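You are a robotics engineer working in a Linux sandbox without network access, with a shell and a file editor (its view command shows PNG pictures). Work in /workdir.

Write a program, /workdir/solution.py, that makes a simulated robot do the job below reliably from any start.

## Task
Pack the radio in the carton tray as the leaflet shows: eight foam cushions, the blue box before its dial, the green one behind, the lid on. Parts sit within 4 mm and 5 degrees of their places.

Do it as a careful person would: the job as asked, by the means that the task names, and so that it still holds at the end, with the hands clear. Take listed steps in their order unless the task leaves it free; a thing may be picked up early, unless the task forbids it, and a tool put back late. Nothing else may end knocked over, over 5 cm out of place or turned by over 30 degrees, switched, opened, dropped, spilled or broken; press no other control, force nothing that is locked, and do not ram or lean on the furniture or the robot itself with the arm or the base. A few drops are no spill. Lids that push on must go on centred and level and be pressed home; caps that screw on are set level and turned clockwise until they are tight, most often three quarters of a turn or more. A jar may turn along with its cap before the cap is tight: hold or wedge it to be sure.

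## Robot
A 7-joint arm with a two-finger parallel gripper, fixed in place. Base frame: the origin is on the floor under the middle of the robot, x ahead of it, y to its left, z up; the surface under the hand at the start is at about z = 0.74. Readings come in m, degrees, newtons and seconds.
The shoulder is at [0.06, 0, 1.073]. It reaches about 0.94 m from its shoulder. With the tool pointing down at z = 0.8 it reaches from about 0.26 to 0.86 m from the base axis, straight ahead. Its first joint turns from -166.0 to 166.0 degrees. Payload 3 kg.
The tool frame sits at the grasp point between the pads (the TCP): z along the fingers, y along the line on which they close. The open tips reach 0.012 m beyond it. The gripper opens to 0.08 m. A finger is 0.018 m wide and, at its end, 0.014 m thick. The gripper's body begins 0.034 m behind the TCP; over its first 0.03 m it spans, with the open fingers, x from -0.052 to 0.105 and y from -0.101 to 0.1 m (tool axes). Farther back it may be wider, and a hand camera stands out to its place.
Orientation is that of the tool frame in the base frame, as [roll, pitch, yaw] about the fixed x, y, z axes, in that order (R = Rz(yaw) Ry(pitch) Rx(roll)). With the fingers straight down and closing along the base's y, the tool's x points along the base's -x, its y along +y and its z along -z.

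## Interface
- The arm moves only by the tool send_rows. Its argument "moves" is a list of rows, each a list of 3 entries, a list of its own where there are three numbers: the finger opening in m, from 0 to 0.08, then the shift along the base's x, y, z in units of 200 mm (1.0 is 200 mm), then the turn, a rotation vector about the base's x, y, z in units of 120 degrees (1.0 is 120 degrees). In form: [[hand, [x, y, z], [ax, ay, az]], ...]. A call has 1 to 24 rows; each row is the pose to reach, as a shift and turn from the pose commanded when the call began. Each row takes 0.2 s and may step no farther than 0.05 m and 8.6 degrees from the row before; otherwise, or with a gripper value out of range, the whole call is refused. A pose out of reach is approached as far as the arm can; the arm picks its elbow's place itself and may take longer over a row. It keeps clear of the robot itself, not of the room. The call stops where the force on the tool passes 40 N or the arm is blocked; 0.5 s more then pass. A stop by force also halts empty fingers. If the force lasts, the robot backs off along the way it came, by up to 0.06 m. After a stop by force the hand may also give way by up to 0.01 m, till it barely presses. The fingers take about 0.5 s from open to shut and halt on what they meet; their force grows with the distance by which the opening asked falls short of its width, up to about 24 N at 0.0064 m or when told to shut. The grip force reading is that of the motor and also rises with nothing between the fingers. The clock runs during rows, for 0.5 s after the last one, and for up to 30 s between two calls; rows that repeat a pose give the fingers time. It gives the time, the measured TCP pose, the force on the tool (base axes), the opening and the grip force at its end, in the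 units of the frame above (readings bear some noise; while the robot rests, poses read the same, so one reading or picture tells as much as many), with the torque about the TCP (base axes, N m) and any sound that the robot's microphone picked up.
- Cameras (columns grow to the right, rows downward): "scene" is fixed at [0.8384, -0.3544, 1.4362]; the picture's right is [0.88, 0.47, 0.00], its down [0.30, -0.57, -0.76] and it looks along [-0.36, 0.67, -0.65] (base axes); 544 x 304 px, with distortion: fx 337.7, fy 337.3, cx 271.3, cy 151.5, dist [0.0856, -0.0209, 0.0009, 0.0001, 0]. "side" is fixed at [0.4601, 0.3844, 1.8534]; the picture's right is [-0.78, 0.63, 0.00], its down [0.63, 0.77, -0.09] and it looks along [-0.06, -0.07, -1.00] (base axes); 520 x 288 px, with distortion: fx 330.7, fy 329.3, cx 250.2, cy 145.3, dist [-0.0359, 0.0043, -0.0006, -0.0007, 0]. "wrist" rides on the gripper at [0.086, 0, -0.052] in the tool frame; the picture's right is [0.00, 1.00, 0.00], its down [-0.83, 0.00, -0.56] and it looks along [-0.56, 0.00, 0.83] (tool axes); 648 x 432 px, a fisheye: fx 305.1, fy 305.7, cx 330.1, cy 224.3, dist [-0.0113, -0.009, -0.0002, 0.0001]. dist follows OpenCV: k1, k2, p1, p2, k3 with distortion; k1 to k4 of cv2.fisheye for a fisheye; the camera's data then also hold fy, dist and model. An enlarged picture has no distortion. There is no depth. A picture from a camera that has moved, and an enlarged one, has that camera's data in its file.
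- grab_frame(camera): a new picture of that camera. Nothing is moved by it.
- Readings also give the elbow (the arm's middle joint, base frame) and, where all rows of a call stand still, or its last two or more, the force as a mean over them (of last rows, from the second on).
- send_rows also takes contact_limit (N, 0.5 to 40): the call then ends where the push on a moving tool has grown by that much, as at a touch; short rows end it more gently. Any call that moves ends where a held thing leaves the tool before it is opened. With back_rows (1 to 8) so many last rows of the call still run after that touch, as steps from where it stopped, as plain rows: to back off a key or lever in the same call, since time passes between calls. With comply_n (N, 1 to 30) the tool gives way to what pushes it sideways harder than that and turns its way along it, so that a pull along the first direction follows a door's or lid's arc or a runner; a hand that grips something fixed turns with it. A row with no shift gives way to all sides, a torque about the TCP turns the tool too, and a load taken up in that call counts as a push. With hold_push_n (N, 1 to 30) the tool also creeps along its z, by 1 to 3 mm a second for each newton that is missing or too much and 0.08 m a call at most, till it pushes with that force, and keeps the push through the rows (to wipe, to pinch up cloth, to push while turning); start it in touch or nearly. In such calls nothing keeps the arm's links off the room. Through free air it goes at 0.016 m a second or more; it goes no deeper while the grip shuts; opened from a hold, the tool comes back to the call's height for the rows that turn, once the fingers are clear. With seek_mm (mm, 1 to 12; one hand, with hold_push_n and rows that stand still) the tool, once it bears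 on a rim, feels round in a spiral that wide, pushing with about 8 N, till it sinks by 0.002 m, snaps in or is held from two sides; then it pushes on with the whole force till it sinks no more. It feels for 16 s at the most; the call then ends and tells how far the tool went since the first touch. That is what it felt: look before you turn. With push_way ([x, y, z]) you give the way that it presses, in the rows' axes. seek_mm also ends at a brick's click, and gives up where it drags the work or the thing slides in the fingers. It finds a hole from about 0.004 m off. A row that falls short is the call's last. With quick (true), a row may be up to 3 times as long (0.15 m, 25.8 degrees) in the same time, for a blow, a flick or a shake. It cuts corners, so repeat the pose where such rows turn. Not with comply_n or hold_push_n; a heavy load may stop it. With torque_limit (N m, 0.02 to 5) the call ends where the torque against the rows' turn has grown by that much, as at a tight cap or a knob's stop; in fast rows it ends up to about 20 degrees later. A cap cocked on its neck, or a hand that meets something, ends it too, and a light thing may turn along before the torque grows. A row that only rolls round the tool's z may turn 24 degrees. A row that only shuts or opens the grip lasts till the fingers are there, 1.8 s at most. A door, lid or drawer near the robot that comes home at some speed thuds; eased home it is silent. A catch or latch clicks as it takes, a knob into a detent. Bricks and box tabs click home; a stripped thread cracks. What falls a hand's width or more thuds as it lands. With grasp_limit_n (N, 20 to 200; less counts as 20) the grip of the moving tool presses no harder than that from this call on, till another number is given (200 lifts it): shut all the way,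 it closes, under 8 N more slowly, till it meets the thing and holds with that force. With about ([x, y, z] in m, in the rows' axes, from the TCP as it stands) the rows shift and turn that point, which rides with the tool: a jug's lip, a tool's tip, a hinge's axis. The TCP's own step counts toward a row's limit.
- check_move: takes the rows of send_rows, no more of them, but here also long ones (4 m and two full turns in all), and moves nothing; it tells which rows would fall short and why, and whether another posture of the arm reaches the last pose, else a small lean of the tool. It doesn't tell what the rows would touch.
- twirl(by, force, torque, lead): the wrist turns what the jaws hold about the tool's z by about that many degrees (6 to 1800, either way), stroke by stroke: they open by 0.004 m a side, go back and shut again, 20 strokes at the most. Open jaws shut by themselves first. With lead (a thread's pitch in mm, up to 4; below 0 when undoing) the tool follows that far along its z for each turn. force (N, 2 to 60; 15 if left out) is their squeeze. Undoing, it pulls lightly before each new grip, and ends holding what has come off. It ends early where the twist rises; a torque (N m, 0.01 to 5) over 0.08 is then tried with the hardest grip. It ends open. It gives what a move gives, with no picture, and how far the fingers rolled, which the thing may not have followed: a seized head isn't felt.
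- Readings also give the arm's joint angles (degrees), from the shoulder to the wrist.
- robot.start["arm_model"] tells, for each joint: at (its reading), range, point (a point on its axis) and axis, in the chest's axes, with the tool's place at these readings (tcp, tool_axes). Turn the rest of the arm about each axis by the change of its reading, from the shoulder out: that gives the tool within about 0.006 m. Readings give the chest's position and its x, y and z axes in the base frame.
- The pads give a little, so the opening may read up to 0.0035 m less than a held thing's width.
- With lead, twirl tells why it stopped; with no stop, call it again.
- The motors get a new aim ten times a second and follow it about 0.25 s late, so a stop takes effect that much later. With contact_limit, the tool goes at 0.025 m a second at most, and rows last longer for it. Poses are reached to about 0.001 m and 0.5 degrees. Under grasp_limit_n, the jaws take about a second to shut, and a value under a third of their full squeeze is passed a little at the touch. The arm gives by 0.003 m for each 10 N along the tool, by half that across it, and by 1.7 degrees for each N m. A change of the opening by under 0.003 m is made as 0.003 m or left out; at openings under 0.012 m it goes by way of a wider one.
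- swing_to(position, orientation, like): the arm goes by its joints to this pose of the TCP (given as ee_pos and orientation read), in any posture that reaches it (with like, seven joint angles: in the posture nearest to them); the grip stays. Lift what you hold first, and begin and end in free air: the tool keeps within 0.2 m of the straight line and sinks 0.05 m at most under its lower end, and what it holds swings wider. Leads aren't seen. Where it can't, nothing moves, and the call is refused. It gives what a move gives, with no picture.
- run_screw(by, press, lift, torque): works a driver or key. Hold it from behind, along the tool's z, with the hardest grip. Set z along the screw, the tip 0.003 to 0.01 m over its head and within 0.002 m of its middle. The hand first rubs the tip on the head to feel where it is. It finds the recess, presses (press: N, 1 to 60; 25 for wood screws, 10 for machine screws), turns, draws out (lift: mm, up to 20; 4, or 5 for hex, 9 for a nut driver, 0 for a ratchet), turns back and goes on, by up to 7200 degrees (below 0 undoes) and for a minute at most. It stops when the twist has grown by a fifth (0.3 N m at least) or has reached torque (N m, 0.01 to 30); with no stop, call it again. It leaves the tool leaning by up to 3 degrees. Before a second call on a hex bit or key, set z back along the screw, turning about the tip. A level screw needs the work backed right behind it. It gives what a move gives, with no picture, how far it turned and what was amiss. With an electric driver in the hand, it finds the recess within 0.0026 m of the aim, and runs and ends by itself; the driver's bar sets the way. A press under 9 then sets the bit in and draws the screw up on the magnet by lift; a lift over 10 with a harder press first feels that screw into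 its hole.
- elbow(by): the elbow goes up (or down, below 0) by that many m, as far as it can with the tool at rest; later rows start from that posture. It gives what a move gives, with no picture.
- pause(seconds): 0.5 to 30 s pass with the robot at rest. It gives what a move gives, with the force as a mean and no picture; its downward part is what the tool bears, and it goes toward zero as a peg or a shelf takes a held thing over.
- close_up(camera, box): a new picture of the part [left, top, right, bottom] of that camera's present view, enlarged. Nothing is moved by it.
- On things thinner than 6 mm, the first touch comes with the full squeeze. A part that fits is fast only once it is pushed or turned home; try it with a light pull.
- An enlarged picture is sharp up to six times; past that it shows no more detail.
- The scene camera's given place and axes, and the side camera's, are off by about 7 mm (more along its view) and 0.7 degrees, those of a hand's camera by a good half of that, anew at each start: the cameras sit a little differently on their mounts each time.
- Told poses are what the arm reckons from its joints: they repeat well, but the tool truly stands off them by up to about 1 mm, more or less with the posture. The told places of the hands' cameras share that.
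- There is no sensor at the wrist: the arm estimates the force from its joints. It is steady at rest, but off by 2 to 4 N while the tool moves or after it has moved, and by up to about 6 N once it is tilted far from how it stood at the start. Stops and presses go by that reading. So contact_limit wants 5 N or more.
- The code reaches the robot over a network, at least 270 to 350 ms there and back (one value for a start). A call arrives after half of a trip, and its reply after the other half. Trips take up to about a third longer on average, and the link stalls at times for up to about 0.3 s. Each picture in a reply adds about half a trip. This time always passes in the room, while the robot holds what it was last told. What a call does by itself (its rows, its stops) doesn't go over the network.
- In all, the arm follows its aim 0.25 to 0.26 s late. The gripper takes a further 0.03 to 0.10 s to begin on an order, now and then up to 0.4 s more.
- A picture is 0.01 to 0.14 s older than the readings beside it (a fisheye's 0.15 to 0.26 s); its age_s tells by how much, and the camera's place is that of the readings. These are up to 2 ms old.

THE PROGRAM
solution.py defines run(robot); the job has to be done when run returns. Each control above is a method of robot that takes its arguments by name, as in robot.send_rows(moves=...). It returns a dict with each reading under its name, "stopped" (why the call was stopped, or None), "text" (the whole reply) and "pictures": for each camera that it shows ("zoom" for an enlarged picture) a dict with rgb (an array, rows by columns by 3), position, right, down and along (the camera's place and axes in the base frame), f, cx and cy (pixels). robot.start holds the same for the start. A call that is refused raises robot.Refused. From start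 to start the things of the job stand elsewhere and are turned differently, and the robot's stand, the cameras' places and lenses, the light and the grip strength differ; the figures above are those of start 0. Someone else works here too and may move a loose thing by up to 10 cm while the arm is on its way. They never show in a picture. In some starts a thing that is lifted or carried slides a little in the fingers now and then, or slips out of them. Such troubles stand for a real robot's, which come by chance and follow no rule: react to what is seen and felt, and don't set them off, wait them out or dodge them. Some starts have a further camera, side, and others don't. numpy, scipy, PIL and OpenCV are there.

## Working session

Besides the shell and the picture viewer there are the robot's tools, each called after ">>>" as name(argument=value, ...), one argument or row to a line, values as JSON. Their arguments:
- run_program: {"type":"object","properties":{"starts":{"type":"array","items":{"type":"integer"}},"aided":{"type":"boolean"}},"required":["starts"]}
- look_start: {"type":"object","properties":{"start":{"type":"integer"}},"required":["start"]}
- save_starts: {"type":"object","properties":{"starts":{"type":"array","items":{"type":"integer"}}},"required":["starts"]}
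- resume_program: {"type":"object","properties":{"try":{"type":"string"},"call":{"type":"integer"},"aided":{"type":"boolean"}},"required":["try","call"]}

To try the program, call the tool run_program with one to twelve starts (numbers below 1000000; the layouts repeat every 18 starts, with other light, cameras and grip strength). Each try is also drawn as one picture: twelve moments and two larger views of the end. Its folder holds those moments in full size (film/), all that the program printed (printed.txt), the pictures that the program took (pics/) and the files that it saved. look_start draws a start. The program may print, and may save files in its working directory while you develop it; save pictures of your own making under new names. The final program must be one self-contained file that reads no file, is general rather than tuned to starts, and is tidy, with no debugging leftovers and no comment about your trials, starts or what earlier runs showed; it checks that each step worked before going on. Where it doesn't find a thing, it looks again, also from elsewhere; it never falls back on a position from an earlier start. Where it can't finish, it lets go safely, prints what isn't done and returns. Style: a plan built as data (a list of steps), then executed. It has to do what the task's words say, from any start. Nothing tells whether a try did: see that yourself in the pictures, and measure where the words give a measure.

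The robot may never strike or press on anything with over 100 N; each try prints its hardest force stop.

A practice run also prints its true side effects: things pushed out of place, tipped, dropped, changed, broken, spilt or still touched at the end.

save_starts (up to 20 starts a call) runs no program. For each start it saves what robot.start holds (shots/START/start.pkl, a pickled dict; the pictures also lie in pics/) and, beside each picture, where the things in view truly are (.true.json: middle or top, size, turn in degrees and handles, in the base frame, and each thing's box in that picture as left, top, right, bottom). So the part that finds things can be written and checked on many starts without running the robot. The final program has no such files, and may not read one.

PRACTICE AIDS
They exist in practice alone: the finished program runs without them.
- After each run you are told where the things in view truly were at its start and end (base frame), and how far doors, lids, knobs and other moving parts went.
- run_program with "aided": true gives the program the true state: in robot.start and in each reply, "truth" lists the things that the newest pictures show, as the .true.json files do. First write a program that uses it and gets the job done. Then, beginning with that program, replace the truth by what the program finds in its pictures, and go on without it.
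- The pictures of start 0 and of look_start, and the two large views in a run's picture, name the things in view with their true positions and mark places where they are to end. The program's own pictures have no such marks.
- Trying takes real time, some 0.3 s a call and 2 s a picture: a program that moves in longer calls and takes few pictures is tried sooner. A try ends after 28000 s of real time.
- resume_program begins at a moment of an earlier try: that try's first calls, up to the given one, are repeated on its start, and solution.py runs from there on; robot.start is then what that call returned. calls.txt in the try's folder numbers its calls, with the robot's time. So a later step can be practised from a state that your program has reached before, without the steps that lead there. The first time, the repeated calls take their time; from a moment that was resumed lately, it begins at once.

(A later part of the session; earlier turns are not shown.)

```bash
cd /workdir; cat src/50_scene.py
```

```text
# ---------------------------------------------------------------- the scene

WIDELY = freedom((18, 18, 0.4), (0.1, 0.1, 12))
ROUGHLY = freedom((6, 6, 3), (0.2, 0.2, 4))
NEARBY = freedom((8, 8, 4), (2, 2, 5))
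LEVEL = freedom((3, 3, 0.4), (0.15, 0.15, 1.5))
CLOSELY = freedom((1.2, 1.2, 0.4), (0.15, 0.15, 0.8))
UNMOVED = freedom((0.3, 0.3, 0.3), (0.1, 0.1, 0.15))
STAYED = freedom((0.15, 1.2, 0.15), (1, 0.1, 1))
SLID = freedom((3, 1.2, 4), (1, 3, 1))
GOOD_SCORE, POOR_SCORE = 0.55, 0.3
BOARD_Z = TABLE_Z + 10 * MM
LOOKOUT_Z = 1.11
HOVER = 0.05
# Rounds of places to look from, as degrees round the robot and metres from it.
LOOKOUTS = ([(80, 0.64), (65, 0.48), (45, 0.6), (25, 0.48), (10, 0.66), (-10, 0.55)],
            [(100, 0.55), (75, 0.5), (55, 0.7), (35, 0.42), (25, 0.7), (0, 0.45), (-20, 0.68), (-45, 0.55)],
            [(130, 0.55), (90, 0.7), (55, 0.45), (40, 0.72), (10, 0.55), (-5, 0.72), (-70, 0.55), (-105, 0.55)])
# Degrees of heading, metres and degrees of pitch from which the tray is seen to calibrate the camera.
STATIONS = ((-70, 0.3, 0), (-10, 0.22, -12), (45, 0.33, 15), (105, 0.22, 0), (165, 0.3, 0), (45, 0.24, -20))
HAND_POINTS = np.concatenate([np.mgrid[low[0]:high[0]:9j, low[1]:high[1]:17j, low[2]:high[2]:3j].reshape(3, -1).T
                              for low, high in HAND])
WRIST_POINTS = 0.065 * unit(np.array(list(itertools.product((-1, 0, 1), (-1, 0, 1), (-1, 0)))))


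@functools.cache
def finger_points(opening):
    return edges_of(finger_blocks(opening), 3 * MM).points


def is_clear(tools, opening, obstacles, aside, above, load=()):
    """Whether the hand, with the points of its load, keeps these margins from the obstacles and the boards."""
    bulk = np.vstack([points for tool in tools
                      for points in (apply(tool, np.vstack([HAND_POINTS, *load])), wrist_of(tool)[0] + WRIST_POINTS)])
    fingers = np.vstack([apply(tool, finger_points(opening)) for tool in tools])
    return (bulk[:, 2].min() > BOARD_Z + above and fingers[:, 2].min() > TABLE_Z - 2 * MM
            and not touches(np.vstack([bulk, fingers]), obstacles, aside, above))


def collides(part, others):
    """Whether the part would fill some of the same space as one of the others."""
    def enters(first, second):
        points = apply(inv(second.pose) @ first.pose, first.shape.core)
        return inside(points, second.shape.body + [[3 * MM], [-3 * MM]]).any()

    return any(enters(part, other) or enters(other, part) for other in others)


class Scene:
    """Knows where the parts are (loose, held or in the pack, which begins with the tray) and moves among them."""

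    def __init__(self, robot, shapes):
        self.robot = robot
        self.arm = Arm(robot)
        self.mount = inv(self.arm.tool) @ told_pose(robot.start["pictures"]["wrist"])
        self.skew = np.eye(4)
        self.names = Counter(shape.name for shape in shapes)
        self.loose, self.pack, self.places, self.racks = [], [], [], {}
        self.held = self.grip = self.grip_width = None

    def standing(self, *but):
        return [part for part in self.loose + self.pack if part not in but]

    def obstacles(self, *but):
        return self.standing(*but) + list(self.racks.values())

    def is_on_pack(self, part):
        return self.pack[0].spans(part.middle, 10 * MM)

    def missing(self):
        return self.names - Counter(part.shape.name for part in self.standing())

    def go_high(self, goal):
        """Rises clear of everything and swings to a pose up there, which also untwists the arm."""
        if self.arm.aim[2, 3] < LOOKOUT_Z - 0.02:
            self.arm.move(raised(self.arm.aim, LOOKOUT_Z - self.arm.aim[2, 3]))
        return self.arm.swing(goal)

    def can_pass(self, tools, obstacles, aside):
        load = [apply(inv(self.grip), self.held.shape.edges.points)] if self.held else []
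        return is_clear(tools, self.arm.opening, obstacles, aside, 12 * MM, load)

    def overpass(self, goal):
        """Poses over the tool and over the goal, no higher than the parts between them call for."""
        for height in np.arange(min(self.arm.aim[2, 3], goal[2, 3]), 1.3, 0.01):
            ends = [raised(end, max(height - end[2, 3], 0)) for end in (self.arm.aim, goal)]
            if self.can_pass(waypoints(*ends, 0.02), self.obstacles(), 15 * MM):
                break
        return ends

    def travel(self, goal):
        """Goes up, across and down to the goal with an empty hand. Tells whether it arrived."""
        if self.arm.twisted:
            self.go_high(tool_at(around(bearing(goal[:3, 3]), 0.55, LOOKOUT_Z), bearing(goal[:3, 3])))
        return self.arm.move(*self.overpass(goal), goal)

    def carry(self, goal):
        """Takes the held part to the goal. It stays low until it is near the pack, so that it can't fall far."""
        start = raised(self.arm.aim, 0.02)
        level = waypoints(start, raised(goal, start[2, 3] - goal[2, 3]), 0.02)
        low = list(itertools.takewhile(lambda tool: self.can_pass([tool], self.pack, 25 * MM), level))
        if 2 < len(low) < len(level):
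            self.arm.move(*self.overpass(low[-1]))
        return self.arm.move(*self.overpass(goal)) and self.arm.move(goal, touch=12)

    def look(self):
        picture = self.robot.grab_frame(camera="wrist")["pictures"]["wrist"]
        return [View(picture, self.arm.width, self.mount, self.skew)]

    def look_at(self, target, distance, headings, pitches=(0, -10, -20, -30)):
        """The view of the target from the first of the headings and pitches that the arm can take, if any."""
        in_view = apply(self.mount, distance * np.array([0, -np.sin(8 * DEG), np.cos(8 * DEG)]))
        for pitch, heading in itertools.product(np.multiply(pitches, DEG), headings):
            tool = tool_at(target - apply(tool_at((0, 0, 0), heading, pitch), in_view), heading, pitch)
            if reachable(tool, 0.31) and is_clear([tool], self.arm.opening, self.obstacles(), 15 * MM, 20 * MM):
                return self.look() if self.travel(tool) else []
        return []

    def look_round(self, target, distance, yaw, pitches=(-10, -20, 0, -30)):
        """Two views of the target, along or square to that yaw, from as near the robot's side as can be."""
        headings = yaw + np.arange(4) * 90 * DEG
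        views = []
        for heading in sorted(headings, key=lambda heading: abs(wrap(heading - bearing(target) - 10 * DEG))):
            if len(views) < 2:
                views += self.look_at(target, distance, heading + np.array([0, 20, -20]) * DEG, pitches)
        return views

    def missing_shapes(self):
        """What the missing parts can look like; at the start, nothing has fallen over yet."""
        return [shape for shape in SHAPES if shape.name in self.missing() and (self.pack or shape not in LYING)]

    def adopt(self, fits, views):
        """Adds the fitted parts, the most evident first. With a calibrated camera, all views have to bear them out."""
        for found in sorted(fits, key=evidence, reverse=True):
            part, = found.parts
            if found.score > 0.5 and part.shape.name in self.missing() and not collides(part, self.standing()):
                found = fit(views, [part], self.standing(), NEARBY) if self.pack else found
                if found.score > 0.5 and part.middle[2] > TABLE_Z:
                    self.loose += found.parts

    def discover_level(self, views, ground, allowed=lambda part: True):
        """Adds the missing parts that the views show standing level at that height."""
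        guesses = [(view, Part(shape, place)) for view, shape in itertools.product(views, self.missing_shapes())
                   for place in spot(view, shape, 8 if shape in CAPS else 3, ground)]
        self.adopt([recognise([view], guess, self.standing(), ROUGHLY) for view, guess in guesses
                    if allowed(guess) and not collides(guess, self.standing())], views)

    def discover(self, views):
        """Adds the missing parts that the views show: level on the table, level on the pack, and lying tilted."""
        self.discover_level(views, TABLE_Z + 5 * MM)
        for top in sorted({round(part.top, 2) for part in self.pack}, reverse=True):
            self.discover_level(views, top, self.is_on_pack)
        if self.pack and len(views) > 1:
            self.adopt([recognise(views, Part(shape, place), self.standing(), NEARBY)
                        for shape in self.missing_shapes() for place in spot_fallen(views, shape, self.standing(), 3)],
                       views)

    def survey(self):
        """Looks over the table, each time from other places, until no part is missing."""
        for lookouts in LOOKOUTS:
            if not self.missing():
                return
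            tools = [tool_at(around(azimuth * DEG, radius, LOOKOUT_Z), azimuth * DEG, 12 * DEG)
                     for azimuth, radius in lookouts]
            if norm(tools[-1] - self.arm.aim) < norm(tools[0] - self.arm.aim):
                tools.reverse()
            self.discover([view for tool in tools if self.go_high(tool) for view in self.look()])

    def search_round(self, place, guesses=()):
        """Looks for the missing parts near a place where one was last known to be, and then all over the table."""
        headings = bearing(place) + np.add.outer([-60, 0, 60], [0, 30, -30]) * DEG
        views = [view for choices in headings for view in self.look_at((*place[:2], BOARD_Z), 0.38, choices)]
        self.adopt([recognise(views, guess, self.standing(), NEARBY) for guess in guesses], views)
        self.discover(views)
        self.survey()

    def inspect(self, part):
        """Looks closely at a loose part, across its corners, and returns it as it is seen, or None if it is gone."""
        views = self.look_round(part.middle, 0.12 + norm(part.shape.size), yaw_of(part.pose) + 45 * DEG)
        self.loose.remove(part)
        found = recognise(views, part, self.standing(), NEARBY)
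        if found.score < GOOD_SCORE:
            self.search_round(part.middle)
            return None
        part, = found.parts
        if lean_of(part.pose) < 2 * DEG:
            part, = fit(views, [Part(part.shape, levelled(part.pose, part.pose[2, 3]))], self.standing(), CLOSELY).parts
        self.loose.append(part)
        return part

    def locate(self, name, order=lambda part: 0):
        """The first loose part of that name in the given order, freshly seen, or None if it had to be sought anew."""
        if all(part.shape.name != name for part in self.loose):
            self.survey()
        known = [part for part in self.loose if part.shape.name == name]
        if not known:
            raise Trouble(f"no {name} is to be seen")
        return self.inspect(min(known, key=order))

    def begin(self):
        """Finds the parts, and by the tray how the camera sits on the hand."""
        tray = self.locate(TRAY.name)
        if not tray:
            return
        views = [view for turn, distance, pitch in STATIONS
                 for view in self.look_at(tray.middle, distance, [bearing(tray.middle) + turn * DEG], [pitch])]
        skew = calibrate(views, tray)
        if skew is None:
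            return
        self.skew = skew
        if tray := self.inspect(tray):
            self.loose.remove(tray)
            self.pack = [Part(TRAY, levelled(tray.pose, TABLE_Z))]
            self.places = [Part(part.shape, levelled(part.pose, BOARD_Z)) for part in self.loose]

    def depth(self, point):
        """How far the point lies inside the stretch of table on which parts have stood; below zero outside it."""
        outlines = np.vstack([part.outline[:, :2] for part in self.places + self.pack])
        return cv2.pointPolygonTest(cv2.convexHull(outlines.astype(np.float32)), point[:2], True)

    def take(self, part, taken, width):
        """Notes that the fingers hold the part, which counts as taken from now on, where it is that wide."""
        self.loose.remove(part)
        self.held, self.grip, self.grip_width = taken, inv(taken.pose) @ self.arm.tool, width
        self.arm.loaded = True
        if part.shape is LID and part.pose[2, 3] < BOARD_Z + 5 * MM:
            self.places.append(Part(LID, levelled(part.pose, BOARD_Z)))
        if part.shape in BOXES:
            self.racks.setdefault(part.shape, Part(RACK, raised(part.pose, -2 * MM)))

    def let_go(self):
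        """Opens the fingers just enough, lifts the hand and returns the part as it was left."""
        arm = self.arm
        arm.loaded = False
        arm.set_fingers(min(self.grip_width + 12 * MM, WIDE_OPEN))
        part, self.held = Part(self.held.shape, arm.tool @ inv(self.grip)), None
        arm.move(raised(arm.aim, HOVER), step=0.02)
        return part

    def squashed(self):
        """The held part as it looks: a soft one shrinks as a whole along the line on which the fingers close."""
        share = min((self.arm.width + 0.6 * MM) / self.grip_width, 1) if self.held.shape.soft else 1
        return Part(self.held.shape, self.arm.tool @ np.diag([1, share, 1, 1]) @ inv(self.grip))

    def see_held(self, views):
        """Updates the grip and tells whether the held part was seen; it has slid only if that fits clearly better."""
        stretch = 0.6 * MM / self.arm.width if self.held.shape.soft else 1e-5
        spreads = [np.r_[spread[:6], stretch] for spread in (STAYED, SLID)]
        found = fit_warily(views, [self.squashed()], self.standing(), spreads, self.arm.tool)
        if found.edges > GOOD_SCORE:
            self.grip = self.grip @ inv(pose(found.change[:3], found.change[3:6]))
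        return found.edges > POOR_SCORE

    def see_group(self, views, group, spreads, least=GOOD_SCORE):
        """Updates the places of parts that stand together. Tells whether they were seen, or the held part hid them."""
        middle = raised(group[0].pose, np.mean([part.middle[2] for part in group]) - group[0].pose[2, 3])
        others = self.standing(*group) + ([self.squashed()] if self.held else [])
        found = fit_warily(views, group, others, spreads, middle)
        if found.count < 40:
            return self.held is not None
        if found.edges < least:
            return False
        for part in group:
            part.pose = motion(middle, found.change * (1, 1, 0, 0, 0, 1, 0)) @ part.pose
        return True

    def look_round_pack(self, distance, turn, pitches):
        middle = np.mean([part.middle for part in self.pack], axis=0)
        return self.look_round(middle, distance, yaw_of(self.pack[0].pose) + turn * DEG, pitches)

    def see_pack(self, pitch):
        """Two views in which the pack is seen; if it isn't where it was, it is sought from above first."""
        for least in (GOOD_SCORE, GOOD_SCORE, POOR_SCORE):
            views = self.look_round_pack(0.28, 45, (pitch, -20, 0, -30))
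            if self.see_group(views, self.pack, (CLOSELY, ROUGHLY), least):
                return views
            self.find_pack()
        raise Trouble("the pack isn't to be seen")

    def find_pack(self):
        """Moves the pack to where views from above best bear it out, within a good 10 cm of where it was."""
        views = self.look_round_pack(0.38, 0, (10, 0, -10))
        shifts = itertools.product(*[np.linspace(-0.09, 0.09, 5)] * 2, [0])
        fits = [fit(views, moved(self.pack, pose(shift)), self.loose, WIDELY) for shift in shifts]
        best = max(fits, key=lambda found: found.edges)
        if best.edges > 0.2:
            for part, seen in zip(self.pack, best.parts):
                part.pose = levelled(seen.pose, part.pose[2, 3])
```

```bash
cd /workdir; cat src/60_steps.py
```

```text
# ---------------------------------------------------------------- picking and placing

# In millimetres and degrees in the part's frame: where the fingertips go and their heading, the width that they
# meet and their opening beside it, and the offset from the seat to which the part is lowered. A cushion goes down
# aside of its seat and is then slid home. A box that is held deep slides the last bit between the fingers.
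Hold = namedtuple("Hold", "tips heading width opening offset", defaults=[None])
HOLDS = {
    LOW_CAP: [Hold((10, -19, 38), 0, 18, 32, (3.5, 0, -1.5)), Hold((-19, 10, 38), 90, 18, 32, (0, 3.5, -1.5))],
    HIGH_CAP: [Hold((2, 0, 41), 0, 56, 68, (-3.5, -8.5, 1.5)), Hold((0, 2, 41), 90, 56, 68, (-8.5, -3.5, 1.5))],
    RADIO: [Hold((0, 0, 93), 0, 16, 34, (0, 0, -1.5))],
    LID: [Hold((0, 0, 30), 0, 16.5, 36, (0, 0, -3))],
    **dict.fromkeys(BOXES, [Hold((0, 0, 97), 0, 15, 27, (0, 0, 13)), Hold((0, 0, 111), 0, 15, 27, (0, 0, -1))]),
    **dict.fromkeys(LYING[::2], [Hold((0, 0, 1.5), 90, 76, 80)]),
    **dict.fromkeys(LYING[1::2], [Hold((0, 0, 52), 90, 15, 36)]),
}
# Holds on an edge, by which a part that has fallen over is stood up again.
EDGE_HOLDS = {
    LOW_CAP: [Hold((-19, 0, 32), 0, 56, 68), Hold((0, -19, 32), 90, 56, 68)],
    HIGH_CAP: [Hold((19, 0, 32), 0, 56, 68), Hold((0, 19, 32), 90, 56, 68), Hold((-19, 0, 32), 0, 56, 68)],
    **dict.fromkeys(BOXES, [Hold((0, 9, 85), 90, 76, 80), Hold((26, 0, 92), 0, 15, 36)]),
}
PITCHES = np.arange(-35, 36, 5) * DEG
EDGE_PITCHES = np.arange(-65, 66, 5) * DEG
LIGHT_GRIP, FULL_GRIP = 20, 200
PUSH_GAP = 8 * MM
MOST_TUCKS = 4
# The lid goes on with one corner dipped well outside of its cushion, and is drawn back against that cushion before
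# the other corners follow. For each point of that way: the lid's offset from its seat in millimetres, towards that
# corner along both sides and up, and its share of the dip.
HOOKING = [(3.5, 50, 1), (3.5, 25.3, 1), (-3, 25.3, 1), (-2.7, 9, 0), (0, 4, 0)]
DIP = np.array([7.8, 5.8, 0]) * DEG

# A seat's place is x, y, z and yaw on its base part; on the way down, the robot looks at each of the heights.
Seat = namedtuple("Seat", "shape base place heights")
# A way to take a part as that shape: the shape's pose in the part's frame, and the tool's pose in the shape's.
Choice = namedtuple("Choice", "shape stance hold grip")


def grip_pose(hold, flip, pitch):
    """The tool's pose in the part's frame, with the fingertips' lowest edge where the hold has it."""
    rise = 12 * MM * np.cos(pitch) + 9 * MM * abs(np.sin(pitch))
    return tool_at(np.multiply(hold.tips, MM) + (0, 0, rise), hold.heading * DEG + flip, pitch)


def backed_off(tool, distance):
    """The pose from which the tool comes down as steeply as it can without its pads sweeping sideways."""
    return pose(distance * unit(np.array([0, 0, 1]) - tool[2, 1] * tool[:3, 1])) @ tool


def awkwardness(tools):
    """In degrees of lean; a wrist turned far and an arm that is nearly straight count as well."""
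    return sum((lean_of(tool) + abs(wrist_turn(tool) + 30 * DEG) / 20) / DEG
               + max(norm(wrist_of(tool)[0] - SHOULDER) - 0.68, 0) / MM for tool in tools)


def has_room(tool, hold, obstacles):
    """Whether the hand can come down there; it doesn't lean far out beyond the parts, where other things stand."""
    overhang = -tool[:2, 2] @ unit(tool[:2, 3] - SHOULDER[:2])
    return (overhang < 0.6 and all(reachable(raised(tool, height)) for height in (0, 0.14))
            and is_clear([tool], hold.opening * MM, obstacles, 1.5 * MM, 0.5 * MM))


def ways_to_take(part, shape, others, holds=HOLDS, pitches=PITCHES):
    """The ways in which the hand can take the part where it is, counting it as that shape."""
    options = itertools.product(stances(part, shape), holds.get(shape, []), (0, np.pi), pitches)
    for stance, hold, flip, pitch in options:
        grip = grip_pose(hold, flip, pitch)
        if has_room(stance @ grip, hold, [part, *others]):
            yield Choice(shape, inv(part.pose) @ stance, hold, grip)


def ways_to_lift(part, shape, others):
    """The usual ways to take the part as that shape or, if there are none, those by an edge."""
    return list(ways_to_take(part, shape, others)) or list(ways_to_take(part, shape, others, EDGE_HOLDS, EDGE_PITCHES))


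def ways_to_press(part, others):
    """Poses of the tool with its shut fingers on top of the part, towards the corner that is nearest to the robot."""
    corner = min(apply(part.pose, corners_of(part.shape.body)), key=lambda corner: norm(corner - SHOULDER))
    point = corner + 0.3 * (apply(part.pose, (0, 0, part.shape.size[2])) - corner)
    for turn, pitch in itertools.product(range(0, 360, 15), range(-45, 46, 15)):
        tool = grip_pose(Hold(point / MM, 0, 0, 0), turn * DEG, pitch * DEG)
        if (reachable(tool) and is_clear([raised(tool, -4 * MM)], 0, others, 3 * MM, 0)
                and is_clear([raised(tool, 4 * MM)], 0, [part], 0, 0)):
            yield tool


def ways_to_push(part, way, depth, obstacles, turns=(0, 180)):
    """Poses of the tool with its shut fingers a gap behind the part, their tips at most that deep under its top."""
    height = max(part.top - depth, part.outline[:, 2].min() + 4 * MM) + 12 * MM
    for lean, turn in itertools.product((0, 10 * DEG, 20 * DEG, 30 * DEG), turns):
        tool = tool_at((*part.middle[:2], height), np.arctan2(way[1], way[0]) + turn * DEG)
        tool[:3, :3] = pose(turn=lean * towards(bearing(part.middle) - 90 * DEG))[:3, :3] @ tool[:3, :3]
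        fingers = apply(tool, finger_points(0))
        outline = part.outline[part.outline[:, 2] > fingers[:, 2].min() - 4 * MM]
        overlap = np.max(fingers[fingers[:, 2] < part.top] @ way) - np.min(outline @ way)
        tool = pose(-(overlap + PUSH_GAP) * way) @ tool
        if reachable(raised(tool, HOVER)) and reachable(tool) and is_clear([tool], 0, obstacles, 2 * MM, 2 * MM):
            yield tool


def way_to(part, places, others):
    """The least awkward way to take the part and one of the places, the earlier the better, to set it down at."""
    choices = ways_to_lift(part, places[0].shape, others) if places else []
    costs = [awkwardness([part.pose @ choice.stance @ choice.grip]) for choice in choices]
    options = [(cost + lean_of(choice.grip) / DEG + rank / 4, choice, new)
               for cost, choice in zip(costs, choices) for rank, new in enumerate(places)]
    options.sort(key=lambda option: option[0])
    return next(((choice, new) for _, choice, new in options if has_room(new.pose @ choice.grip, choice.hold, others)),
                None)


class Packer:
    def __init__(self, robot, shapes):
        self.scene = Scene(robot, shapes)
        self.arm = self.scene.arm
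        self.seated = {}
        self.tucks = Counter()
        self.dial_known = False
        self.set_aside = None

    def packed(self, shape):
        return next(part for part in self.scene.pack if part.shape is shape)

    def seat_pose(self, seat, offset=(0, 0, 0)):
        x, y, z, yaw = seat.place
        return self.packed(seat.base).pose @ upright(x * MM, y * MM, z * MM, yaw * DEG) @ pose(np.multiply(offset, MM))

    def is_in_the_way(self, part):
        """Whether the loose part lies on the pack, or is a big one that lies aslant on something."""
        return self.scene.is_on_pack(part) or part.shape in (RADIO, LID) and lean_of(part.pose) > 6 * DEG

    def choose(self, part, seat, others):
        """The deepest and most upright way to take the part with which the hand can also seat it, if any."""
        def ends(choice):
            return part.pose @ choice.stance @ choice.grip, self.seat_pose(seat, choice.hold.offset) @ choice.grip

        choices = sorted(ways_to_take(part, seat.shape, others),
                         key=lambda choice: (choice.hold.tips[2], awkwardness(ends(choice))))
        return next((choice for choice in choices if has_room(ends(choice)[1], choice.hold, others)), None)

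    def free_places(self, shape, others):
        """Parts of that shape as they could stand where others have stood, far from the table's edge first."""
        places = [old for old in self.scene.places if old.shape in (RADIO, LID, *CAPS)]
        for old in sorted(places, key=lambda old: -self.scene.depth(old.middle)):
            for turn in np.arange(0, 360, 30) * DEG:
                new = Part(shape, old.pose @ upright(0, 0, 0, turn))
                if old.spans(new.outline, 12 * MM).all() and not touches(new.outline, others, 7 * MM, 0):
                    yield new

    def transfer(self, part, choice, new):
        if self.pick(part, choice):
            self.set_down(new.pose)

    def rearrange(self, part, seat):
        """Brings a part that can't go to the seat from where it is, or as it lies, a step closer to that."""
        others = self.scene.obstacles(part)
        goals = [new for new in self.free_places(seat.shape, others) if self.choose(new, seat, others)]
        way = way_to(part, goals, others)
        if not way and ways_to_lift(part, part.shape, others):
            stopovers = (new for new in self.free_places(part.shape, others) if way_to(new, goals, others))
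            way = way_to(part, list(itertools.islice(stopovers, 12)), others)
        if way:
            self.transfer(part, *way)
        elif not (part.shape.size[2] < 30 * MM and self.drag(part, others) or self.push(part, others)):
            raise Trouble(f"the {part.shape.name} can't be gripped where it is")

    def shoves(self, part, others):
        """Shifts over free table after which the hand could take the part: short ones, towards the robot first."""
        headings = bearing(part.middle) + np.pi + np.array(sorted(range(-180, 180, 15), key=abs)) * DEG
        grips = (HOLDS, [0]), (HOLDS, PITCHES[1::3]), (EDGE_HOLDS, EDGE_PITCHES[1::3])
        for grip, distance, heading in itertools.product(grips, (0.04, 0.07, 0.1, 0.14), headings):
            shift = distance * towards(heading)
            new, = moved([part], pose(shift))
            if (self.scene.depth(new.middle) >= min(self.scene.depth(part.middle), 0)
                    and not any(touches(part.outline + share * shift, others, share * 8 * MM, 0) for share in (0.5, 1))
                    and any(ways_to_take(new, new.shape, others, *grip))):
                yield shift

    def drag(self, part, others):
        """Draws a part that is out of reach into the open with the fingertips on its top. Tells if there was a way."""
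        tools = sorted(ways_to_press(part, others), key=lambda tool: awkwardness([tool]))
        for shift, tool in ((shift, tool) for shift in self.shoves(part, others) for tool in tools):
            end = raised(pose(shift) @ tool, -4 * MM)
            if reachable(end) and is_clear([end], 0, others, 3 * MM, 0):
                self.arm.opening = 0
                if self.scene.travel(raised(tool, 0.025)):
                    self.arm.move(raised(tool, -10 * MM), touch=6)
                    self.arm.wipe(shift, push=7)
                    part.pose = pose(shift) @ part.pose
                self.arm.move(raised(self.arm.aim, HOVER))
                return True
        return False

    def push(self, part, others):
        """Pushes a part into the open from behind. Tells if there was a way."""
        for shift in self.shoves(part, others):
            tools = ways_to_push(part, unit(shift), 0.036, [part, *others], range(0, 360, 45))
            for tool in sorted(tools, key=lambda tool: awkwardness([tool])):
                end = pose(shift + PUSH_GAP * unit(shift)) @ tool
                if reachable(end) and is_clear(waypoints(tool, end, 0.02), 0, others, 3 * MM, 2 * MM):
                    self.arm.opening = 0
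                    if self.scene.travel(raised(tool, HOVER)) and self.arm.move(tool, touch=6):
                        self.arm.move(end, touch=15)
                        part.pose = pose(self.arm.tool[:3, 3] - tool[:3, 3] - PUSH_GAP * unit(shift)) @ part.pose
                    self.arm.move(raised(pose(-PUSH_GAP / 2 * unit(shift)) @ self.arm.aim, HOVER), step=0.02)
                    return True
        return False

    def pick(self, part, choice):
        """Takes a last look from just over the part, grips and lifts it. Tells whether it is held."""
        scene, arm, hold = self.scene, self.arm, choice.hold
        arm.opening = hold.opening * MM
        if not scene.travel(backed_off(part.pose @ choice.stance @ choice.grip, HOVER)):
            return False
        found = fit(scene.look(), [part], scene.standing(part), CLOSELY)
        if found.edges < GOOD_SCORE:
            return False
        part.pose = found.parts[0].pose
        taken = Part(choice.shape, part.pose @ choice.stance)
        grasp = taken.pose @ choice.grip
        if arm.move(backed_off(grasp, HOVER - 5 * MM)) and arm.move(grasp, touch=8):
            arm.set_fingers(0, grasp_limit_n=LIGHT_GRIP if part.shape in BOXES + LYING else FULL_GRIP)
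            if 0.35 < arm.width / MM / hold.width < 1.2:
                scene.take(part, taken, hold.width * MM)
                arm.move(raised(arm.aim, 0.035), step=0.012)
                return True
        arm.set_fingers(hold.opening * MM)
        arm.move(backed_off(arm.aim, HOVER))
        return False

    def hook_on(self, seat):
        """Takes the held lid down over the cushions, its nearest corner first. Tells whether nothing caught."""
        x, y, _ = np.sign(apply(inv(self.seat_pose(seat)), SHOULDER))
        for aside, height, share in HOOKING:
            place = self.seat_pose(seat, (aside * x, aside * y, height)) @ pose(turn=share * DIP * (-y, x, 0))
            self.arm.move(place @ self.scene.grip, touch=10)
            if self.arm.tool[2, 3] > (place @ self.scene.grip)[2, 3] + 3 * MM:
                return False
        return True

    def lower(self, seat, hold):
        """Takes the held part down to its seat, looking at it and at the pack on the way. Tells if it got there."""
        scene, arm = self.scene, self.arm
        *aside, bottom = hold.offset

        def tool_for(height):
            return self.seat_pose(seat, (*aside, height)) @ scene.grip

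        scene.carry(tool_for(seat.heights[0]))
        for height, next_height in zip(seat.heights, (*seat.heights[1:], bottom)):
            views = scene.look()
            if not scene.see_held(views):
                break
            if seat.shape is LID:
                lined_up = self.hook_on(seat)
            else:
                lined_up = scene.see_group(views, scene.pack, (UNMOVED, LEVEL)) and arm.move(tool_for(height))
            if not (lined_up and arm.move(tool_for(next_height), touch=6)):
                break
        if arm.tool[2, 3] < tool_for(bottom + (7 if seat.shape is LID else 10))[2, 3]:
            return True
        arm.move(raised(arm.aim, tool_for(seat.heights[0])[2, 3] - arm.aim[2, 3]), step=0.02)
        return False

    def settle(self, seat, hold):
        """Brings the lowered part home and eases the grip."""
        scene, arm = self.scene, self.arm

        def tool_for(along, across):
            tool = self.seat_pose(seat, (across, along, 0) if hold.heading else (along, across, 0)) @ scene.grip
            return raised(tool, arm.aim[2, 3] - tool[2, 3])

        arm.loaded = False
        if seat.shape is LOW_CAP:
            arm.move(tool_for(-2, -2), step=0.002)
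        elif seat.shape is HIGH_CAP:
            # The wall's inner face, 10 mm from the middle, is kept at the radio while the foam swells.
            widths = np.linspace(arm.width / MM, 48, 7)
            tools = [tool_for(-0.5, -10 * (1 - width / hold.width)) for width in widths]
            arm.move(tools[0], step=0.001)
            arm.send(np.repeat(tools[1:], 4, axis=0), np.repeat(widths[1:] * MM, 4))
            arm.move(tool_for(2.5, -1.4), step=0.001)
            arm.send([arm.aim] * 12, np.repeat([52, 56, 62], 4) * MM)
            arm.move(tool_for(2.5, 3.8), tool_for(2.5, 0), step=0.001)
        elif seat.shape in BOXES:
            arm.send([arm.aim] * 5, [(hold.width + 2) * MM] * 5)

    def set_down(self, place):
        scene, arm = self.scene, self.arm
        scene.carry(raised(place @ scene.grip, HOVER))
        scene.see_held(scene.look())
        arm.move(raised(place @ scene.grip, HOVER / 2))
        arm.move(raised(place @ scene.grip, TABLE_Z - BOARD_Z - 2 * MM), touch=6)
        self.set_aside = scene.let_go()
        scene.loose.append(self.set_aside)

    def put_back(self, hold):
        """Sets the held part down on the nearest free place that the hand can take it to."""
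        scene, others = self.scene, self.scene.obstacles()
        places = [new.pose for new in self.free_places(scene.held.shape, others)
                  if has_room(new.pose @ scene.grip, hold, others)]
        if not places:
            raise Trouble(f"there is no place to put the {scene.held.shape.name}")
        self.set_down(min(places, key=lambda place: norm(place @ scene.grip - self.arm.aim)))

    def seat_error(self, part, seat):
        """How far the part is off the seat, as a share of what is allowed."""
        errors = [inv(self.seat_pose(seat)) @ stance for stance in stances(part, seat.shape)]
        return min([max(norm(error[:3, 3]) / (3 * MM), norm(turn_of(error)) / (3.5 * DEG)) for error in errors])

    def is_seated(self, seat, views):
        """Whether the part is seen on its seat, or is hidden. A cushion seen very near its seat counts as on it."""
        part = self.seated[seat]
        others = self.scene.standing(part)
        if judge(views, [part], others).count < 60:
            return True
        found = fit_warily(views, [part], others, (CLOSELY, LEVEL), part.pose)
        if found.score < 0.45 or self.seat_error(found.parts[0], seat) > 1:
            return False
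        part.pose = levelled(found.parts[0].pose, part.pose[2, 3])
        if part.shape in CAPS and self.seat_error(part, seat) < 0.3:
            part.pose = self.seat_pose(seat)
        return True

    def review(self):
        """Looks over the pack. A part that isn't on its seat counts as loose again, as does one that covers it."""
        scene = self.scene
        self.arm.opening = WIDE_OPEN
        views = scene.see_pack(pitch=-30 if scene.pack[-1].shape is LID else -10)
        if self.dial_known:
            scene.see_group(views, [part for part in scene.pack if part.shape in (RADIO, HIGH_CAP)], (CLOSELY, LEVEL))
        seats = [seat for seat in self.seated if seat.base is (RADIO if self.dial_known else TRAY)]
        lost = [seat for seat in seats if not self.is_seated(seat, views) and not self.is_seated(
            seat, scene.look_round(self.seated[seat].middle, 0.22, yaw_of(self.seated[seat].pose), (-30, -15, 0)))]
        for seat in seats:
            if seat in lost or lost and seat.shape in (RADIO, LID):
                scene.pack.remove(self.seated[seat])
                scene.loose.append(self.seated.pop(seat))

    def take_off(self, part):
        """Takes a loose part that lies on the pack away to a free place."""
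        part = self.scene.inspect(part)
        if part:
            others = self.scene.obstacles(part)
            way = way_to(part, list(self.free_places(part.shape, others)), others)
            if not way:
                raise Trouble(f"the {part.shape.name} can't be taken off the pack")
            self.transfer(part, *way)

    def next_part(self, seat):
        """The part for the seat: best one at it, in the way, the right way up, just set aside, free, or near."""
        def order(part):
            merits = (self.seat_error(part, seat) < 3, self.is_in_the_way(part), part.shape is seat.shape,
                      part is self.set_aside, any(ways_to_take(part, part.shape, self.scene.obstacles(part))))
            return [not merit for merit in merits] + [norm(part.middle - self.seat_pose(seat)[:3, 3])]

        return self.scene.locate(seat.shape.name, order)

    def note_seated(self, seat):
        self.seated[seat] = Part(seat.shape, self.seat_pose(seat))
        self.scene.pack.append(self.seated[seat])

    def fill(self, seat):
        part = self.next_part(seat)
        if not part:
            return
        if self.seat_error(part, seat) < 0.8:
            self.scene.loose.remove(part)
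            self.note_seated(seat)
        elif self.seat_error(part, seat) < 3 and self.proud_sides(part, seat):
            self.push_home(part, seat)
        elif not (choice := self.choose(part, seat, self.scene.obstacles(part))):
            self.rearrange(part, seat)
        elif self.pick(part, choice):
            if any(self.lower(seat, choice.hold) for _ in range(1 if seat.shape is LID else 2)):
                self.settle(seat, choice.hold)
                self.scene.let_go()
                self.note_seated(seat)
            else:
                self.put_back(choice.hold)

    def pack(self, seat):
        """One try at filling the seat, or at clearing the way to it, and a look at what came of it."""
        scene = self.scene
        strays = [part for part in scene.loose if self.is_in_the_way(part) and part.shape.name != seat.shape.name]
        try:
            if strays:
                self.take_off(max(strays, key=lambda part: part.middle[2]))
            else:
                self.fill(seat)
        except Dropped:
            last_place = scene.let_go().middle
            scene.find_pack()
            scene.search_round(last_place, [Part(seat.shape, self.seat_pose(seat))])
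        self.review()

    def proud_sides(self, part, seat):
        """How far a high cushion stands out where the lid would catch on it, and the way to push it back."""
        frame = self.seat_pose(seat)
        distances = -28 * MM - apply(inv(frame), part.outline)[:, :2].min(axis=0)
        return [(distance, way) for distance, way in zip(distances, frame[:3, :2].T)
                if distance > 1.5 * MM and seat.shape is HIGH_CAP and self.tucks[seat] < MOST_TUCKS]

    def proud_seats(self):
        return [seat for seat, part in self.seated.items() if self.proud_sides(part, seat)]

    def push_home(self, part, seat):
        """Pushes a high cushion up to the radio with the side of the shut fingers."""
        scene, arm = self.scene, self.arm
        distance, way = max(self.proud_sides(part, seat), key=lambda side: side[0])
        self.tucks[seat] += 1
        tools = list(ways_to_push(part, way, 0.02, scene.obstacles()))
        if not tools:
            return
        outside = min(tools, key=lambda tool: awkwardness([tool]))
        arm.opening = 0
        if scene.travel(raised(outside, 0.035)):
            if arm.move(outside, touch=6):
                arm.move(pose((PUSH_GAP + distance + 1.2 * MM) * way) @ outside, step=0.001)
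                part.pose = self.seat_pose(seat)
            arm.move(outside, raised(outside, HOVER), step=0.01)

    def tuck(self):
        seat = self.proud_seats()[0]
        self.push_home(self.seated[seat], seat)
        self.review()

    def find_tray(self):
        self.scene.begin()

    def find_dial(self):
        """Turns the radio's frame so that its dial, the long side that isn't red, faces along -y."""
        scene, radio = self.scene, self.packed(RADIO)
        panel = np.mgrid[-65:65:27j, -55.5:-55.5:1j, 45:80:8j].reshape(3, -1).T * MM
        sides = sorted((radio.pose @ upright(0, 0, 0, turn) for turn in (0, np.pi)),
                       key=lambda side: norm(apply(side, panel.mean(axis=0)) - SHOULDER))
        for distance, side in itertools.product((0.27, 0.22, 0.33), sides):
            points = apply(side, panel)
            headings = yaw_of(side) + np.array([90, 70, 110, 50, 130]) * DEG
            for view in scene.look_at(points.mean(axis=0), distance, headings, (-10, 0)):
                red_share = np.mean(hue_of(sample(view.rgb, view.project(points)))[:, 0] > 0.22)
                if fit([view], scene.pack, scene.loose, CLOSELY).score > GOOD_SCORE and not 0.08 < red_share < 0.3:
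                    radio.pose = side @ upright(0, 0, 0, np.pi * (red_share > 0.08))
                    self.dial_known = True
                    return
        self.review()

    def has_tray(self):
        return bool(self.scene.pack)

    def knows_dial(self):
        return self.dial_known

    def is_tight(self):
        return any(seat.shape is LID for seat in self.seated) or not self.proud_seats()

    def is_filled(self, seat):
        return seat in self.seated

    def withdraw(self):
        """Sets down what is still held, right where the hand is, and lifts the hand clear."""
        if self.scene.held:
            self.arm.loaded = False
            self.arm.move(raised(self.arm.aim, BOARD_Z + 10 * MM - self.arm.aim[2, 3]), touch=6)
            self.scene.let_go()
        self.arm.move(raised(self.arm.aim, max(1.0 - self.arm.aim[2, 3], 0)))


# ---------------------------------------------------------------- the plan

Step = namedtuple("Step", "name action check arguments", defaults=[()])
CORNERS = [(-1, -1, 0), (1, -1, 90), (1, 1, 180), (-1, 1, 270)]
MOST_TRIES = 10


def packing(name, *seat):
    return Step(name, Packer.pack, Packer.is_filled, (Seat(*seat),))


PLAN = [
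    Step("find the tray", Packer.find_tray, Packer.has_tray),
    *[packing(f"low cushion {number}", LOW_CAP, TRAY, (71 * x, 46 * y, 3.7, yaw), (37,))
      for number, (x, y, yaw) in enumerate(CORNERS, 1)],
    packing("radio", RADIO, TRAY, (0, 0, 21.7, 0), (46,)),
    Step("find the dial", Packer.find_dial, Packer.knows_dial),
    packing("blue box", BLUE_BOX, RADIO, (0, -64.5, -18, 0), (116, 38)),
    packing("green box", GREEN_BOX, RADIO, (0, 64.5, -18, 180), (116, 38)),
    *[packing(f"high cushion {number}", HIGH_CAP, RADIO, (70.1 * x, 45.1 * y, 52, yaw), (46,))
      for number, (x, y, yaw) in enumerate(CORNERS, 1)],
    Step("tuck in the cushions", Packer.tuck, Packer.is_tight),
    packing("lid", LID, RADIO, (0, 0, 85.5, 0), (50,)),
]


def run(robot):
    """Works at the first step that isn't done, again if its check fails or a later one undoes it."""
    packer = Packer(robot, [TRAY] + [seat.shape for step in PLAN for seat in step.arguments])
    tries = Counter()
    try:
        while left := [step for step in PLAN if not step.check(packer, *step.arguments)]:
            step = left[0]
            tries[step] += 1
            if tries[step] > MOST_TRIES:
                raise Trouble(f"the step '{step.name}' keeps failing")
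            step.action(packer, *step.arguments)
    except (Trouble, robot.Refused) as trouble:
        print(f"Stopped because {trouble}. Not done:", ", ".join(step.name for step in left))
    packer.withdraw()
```

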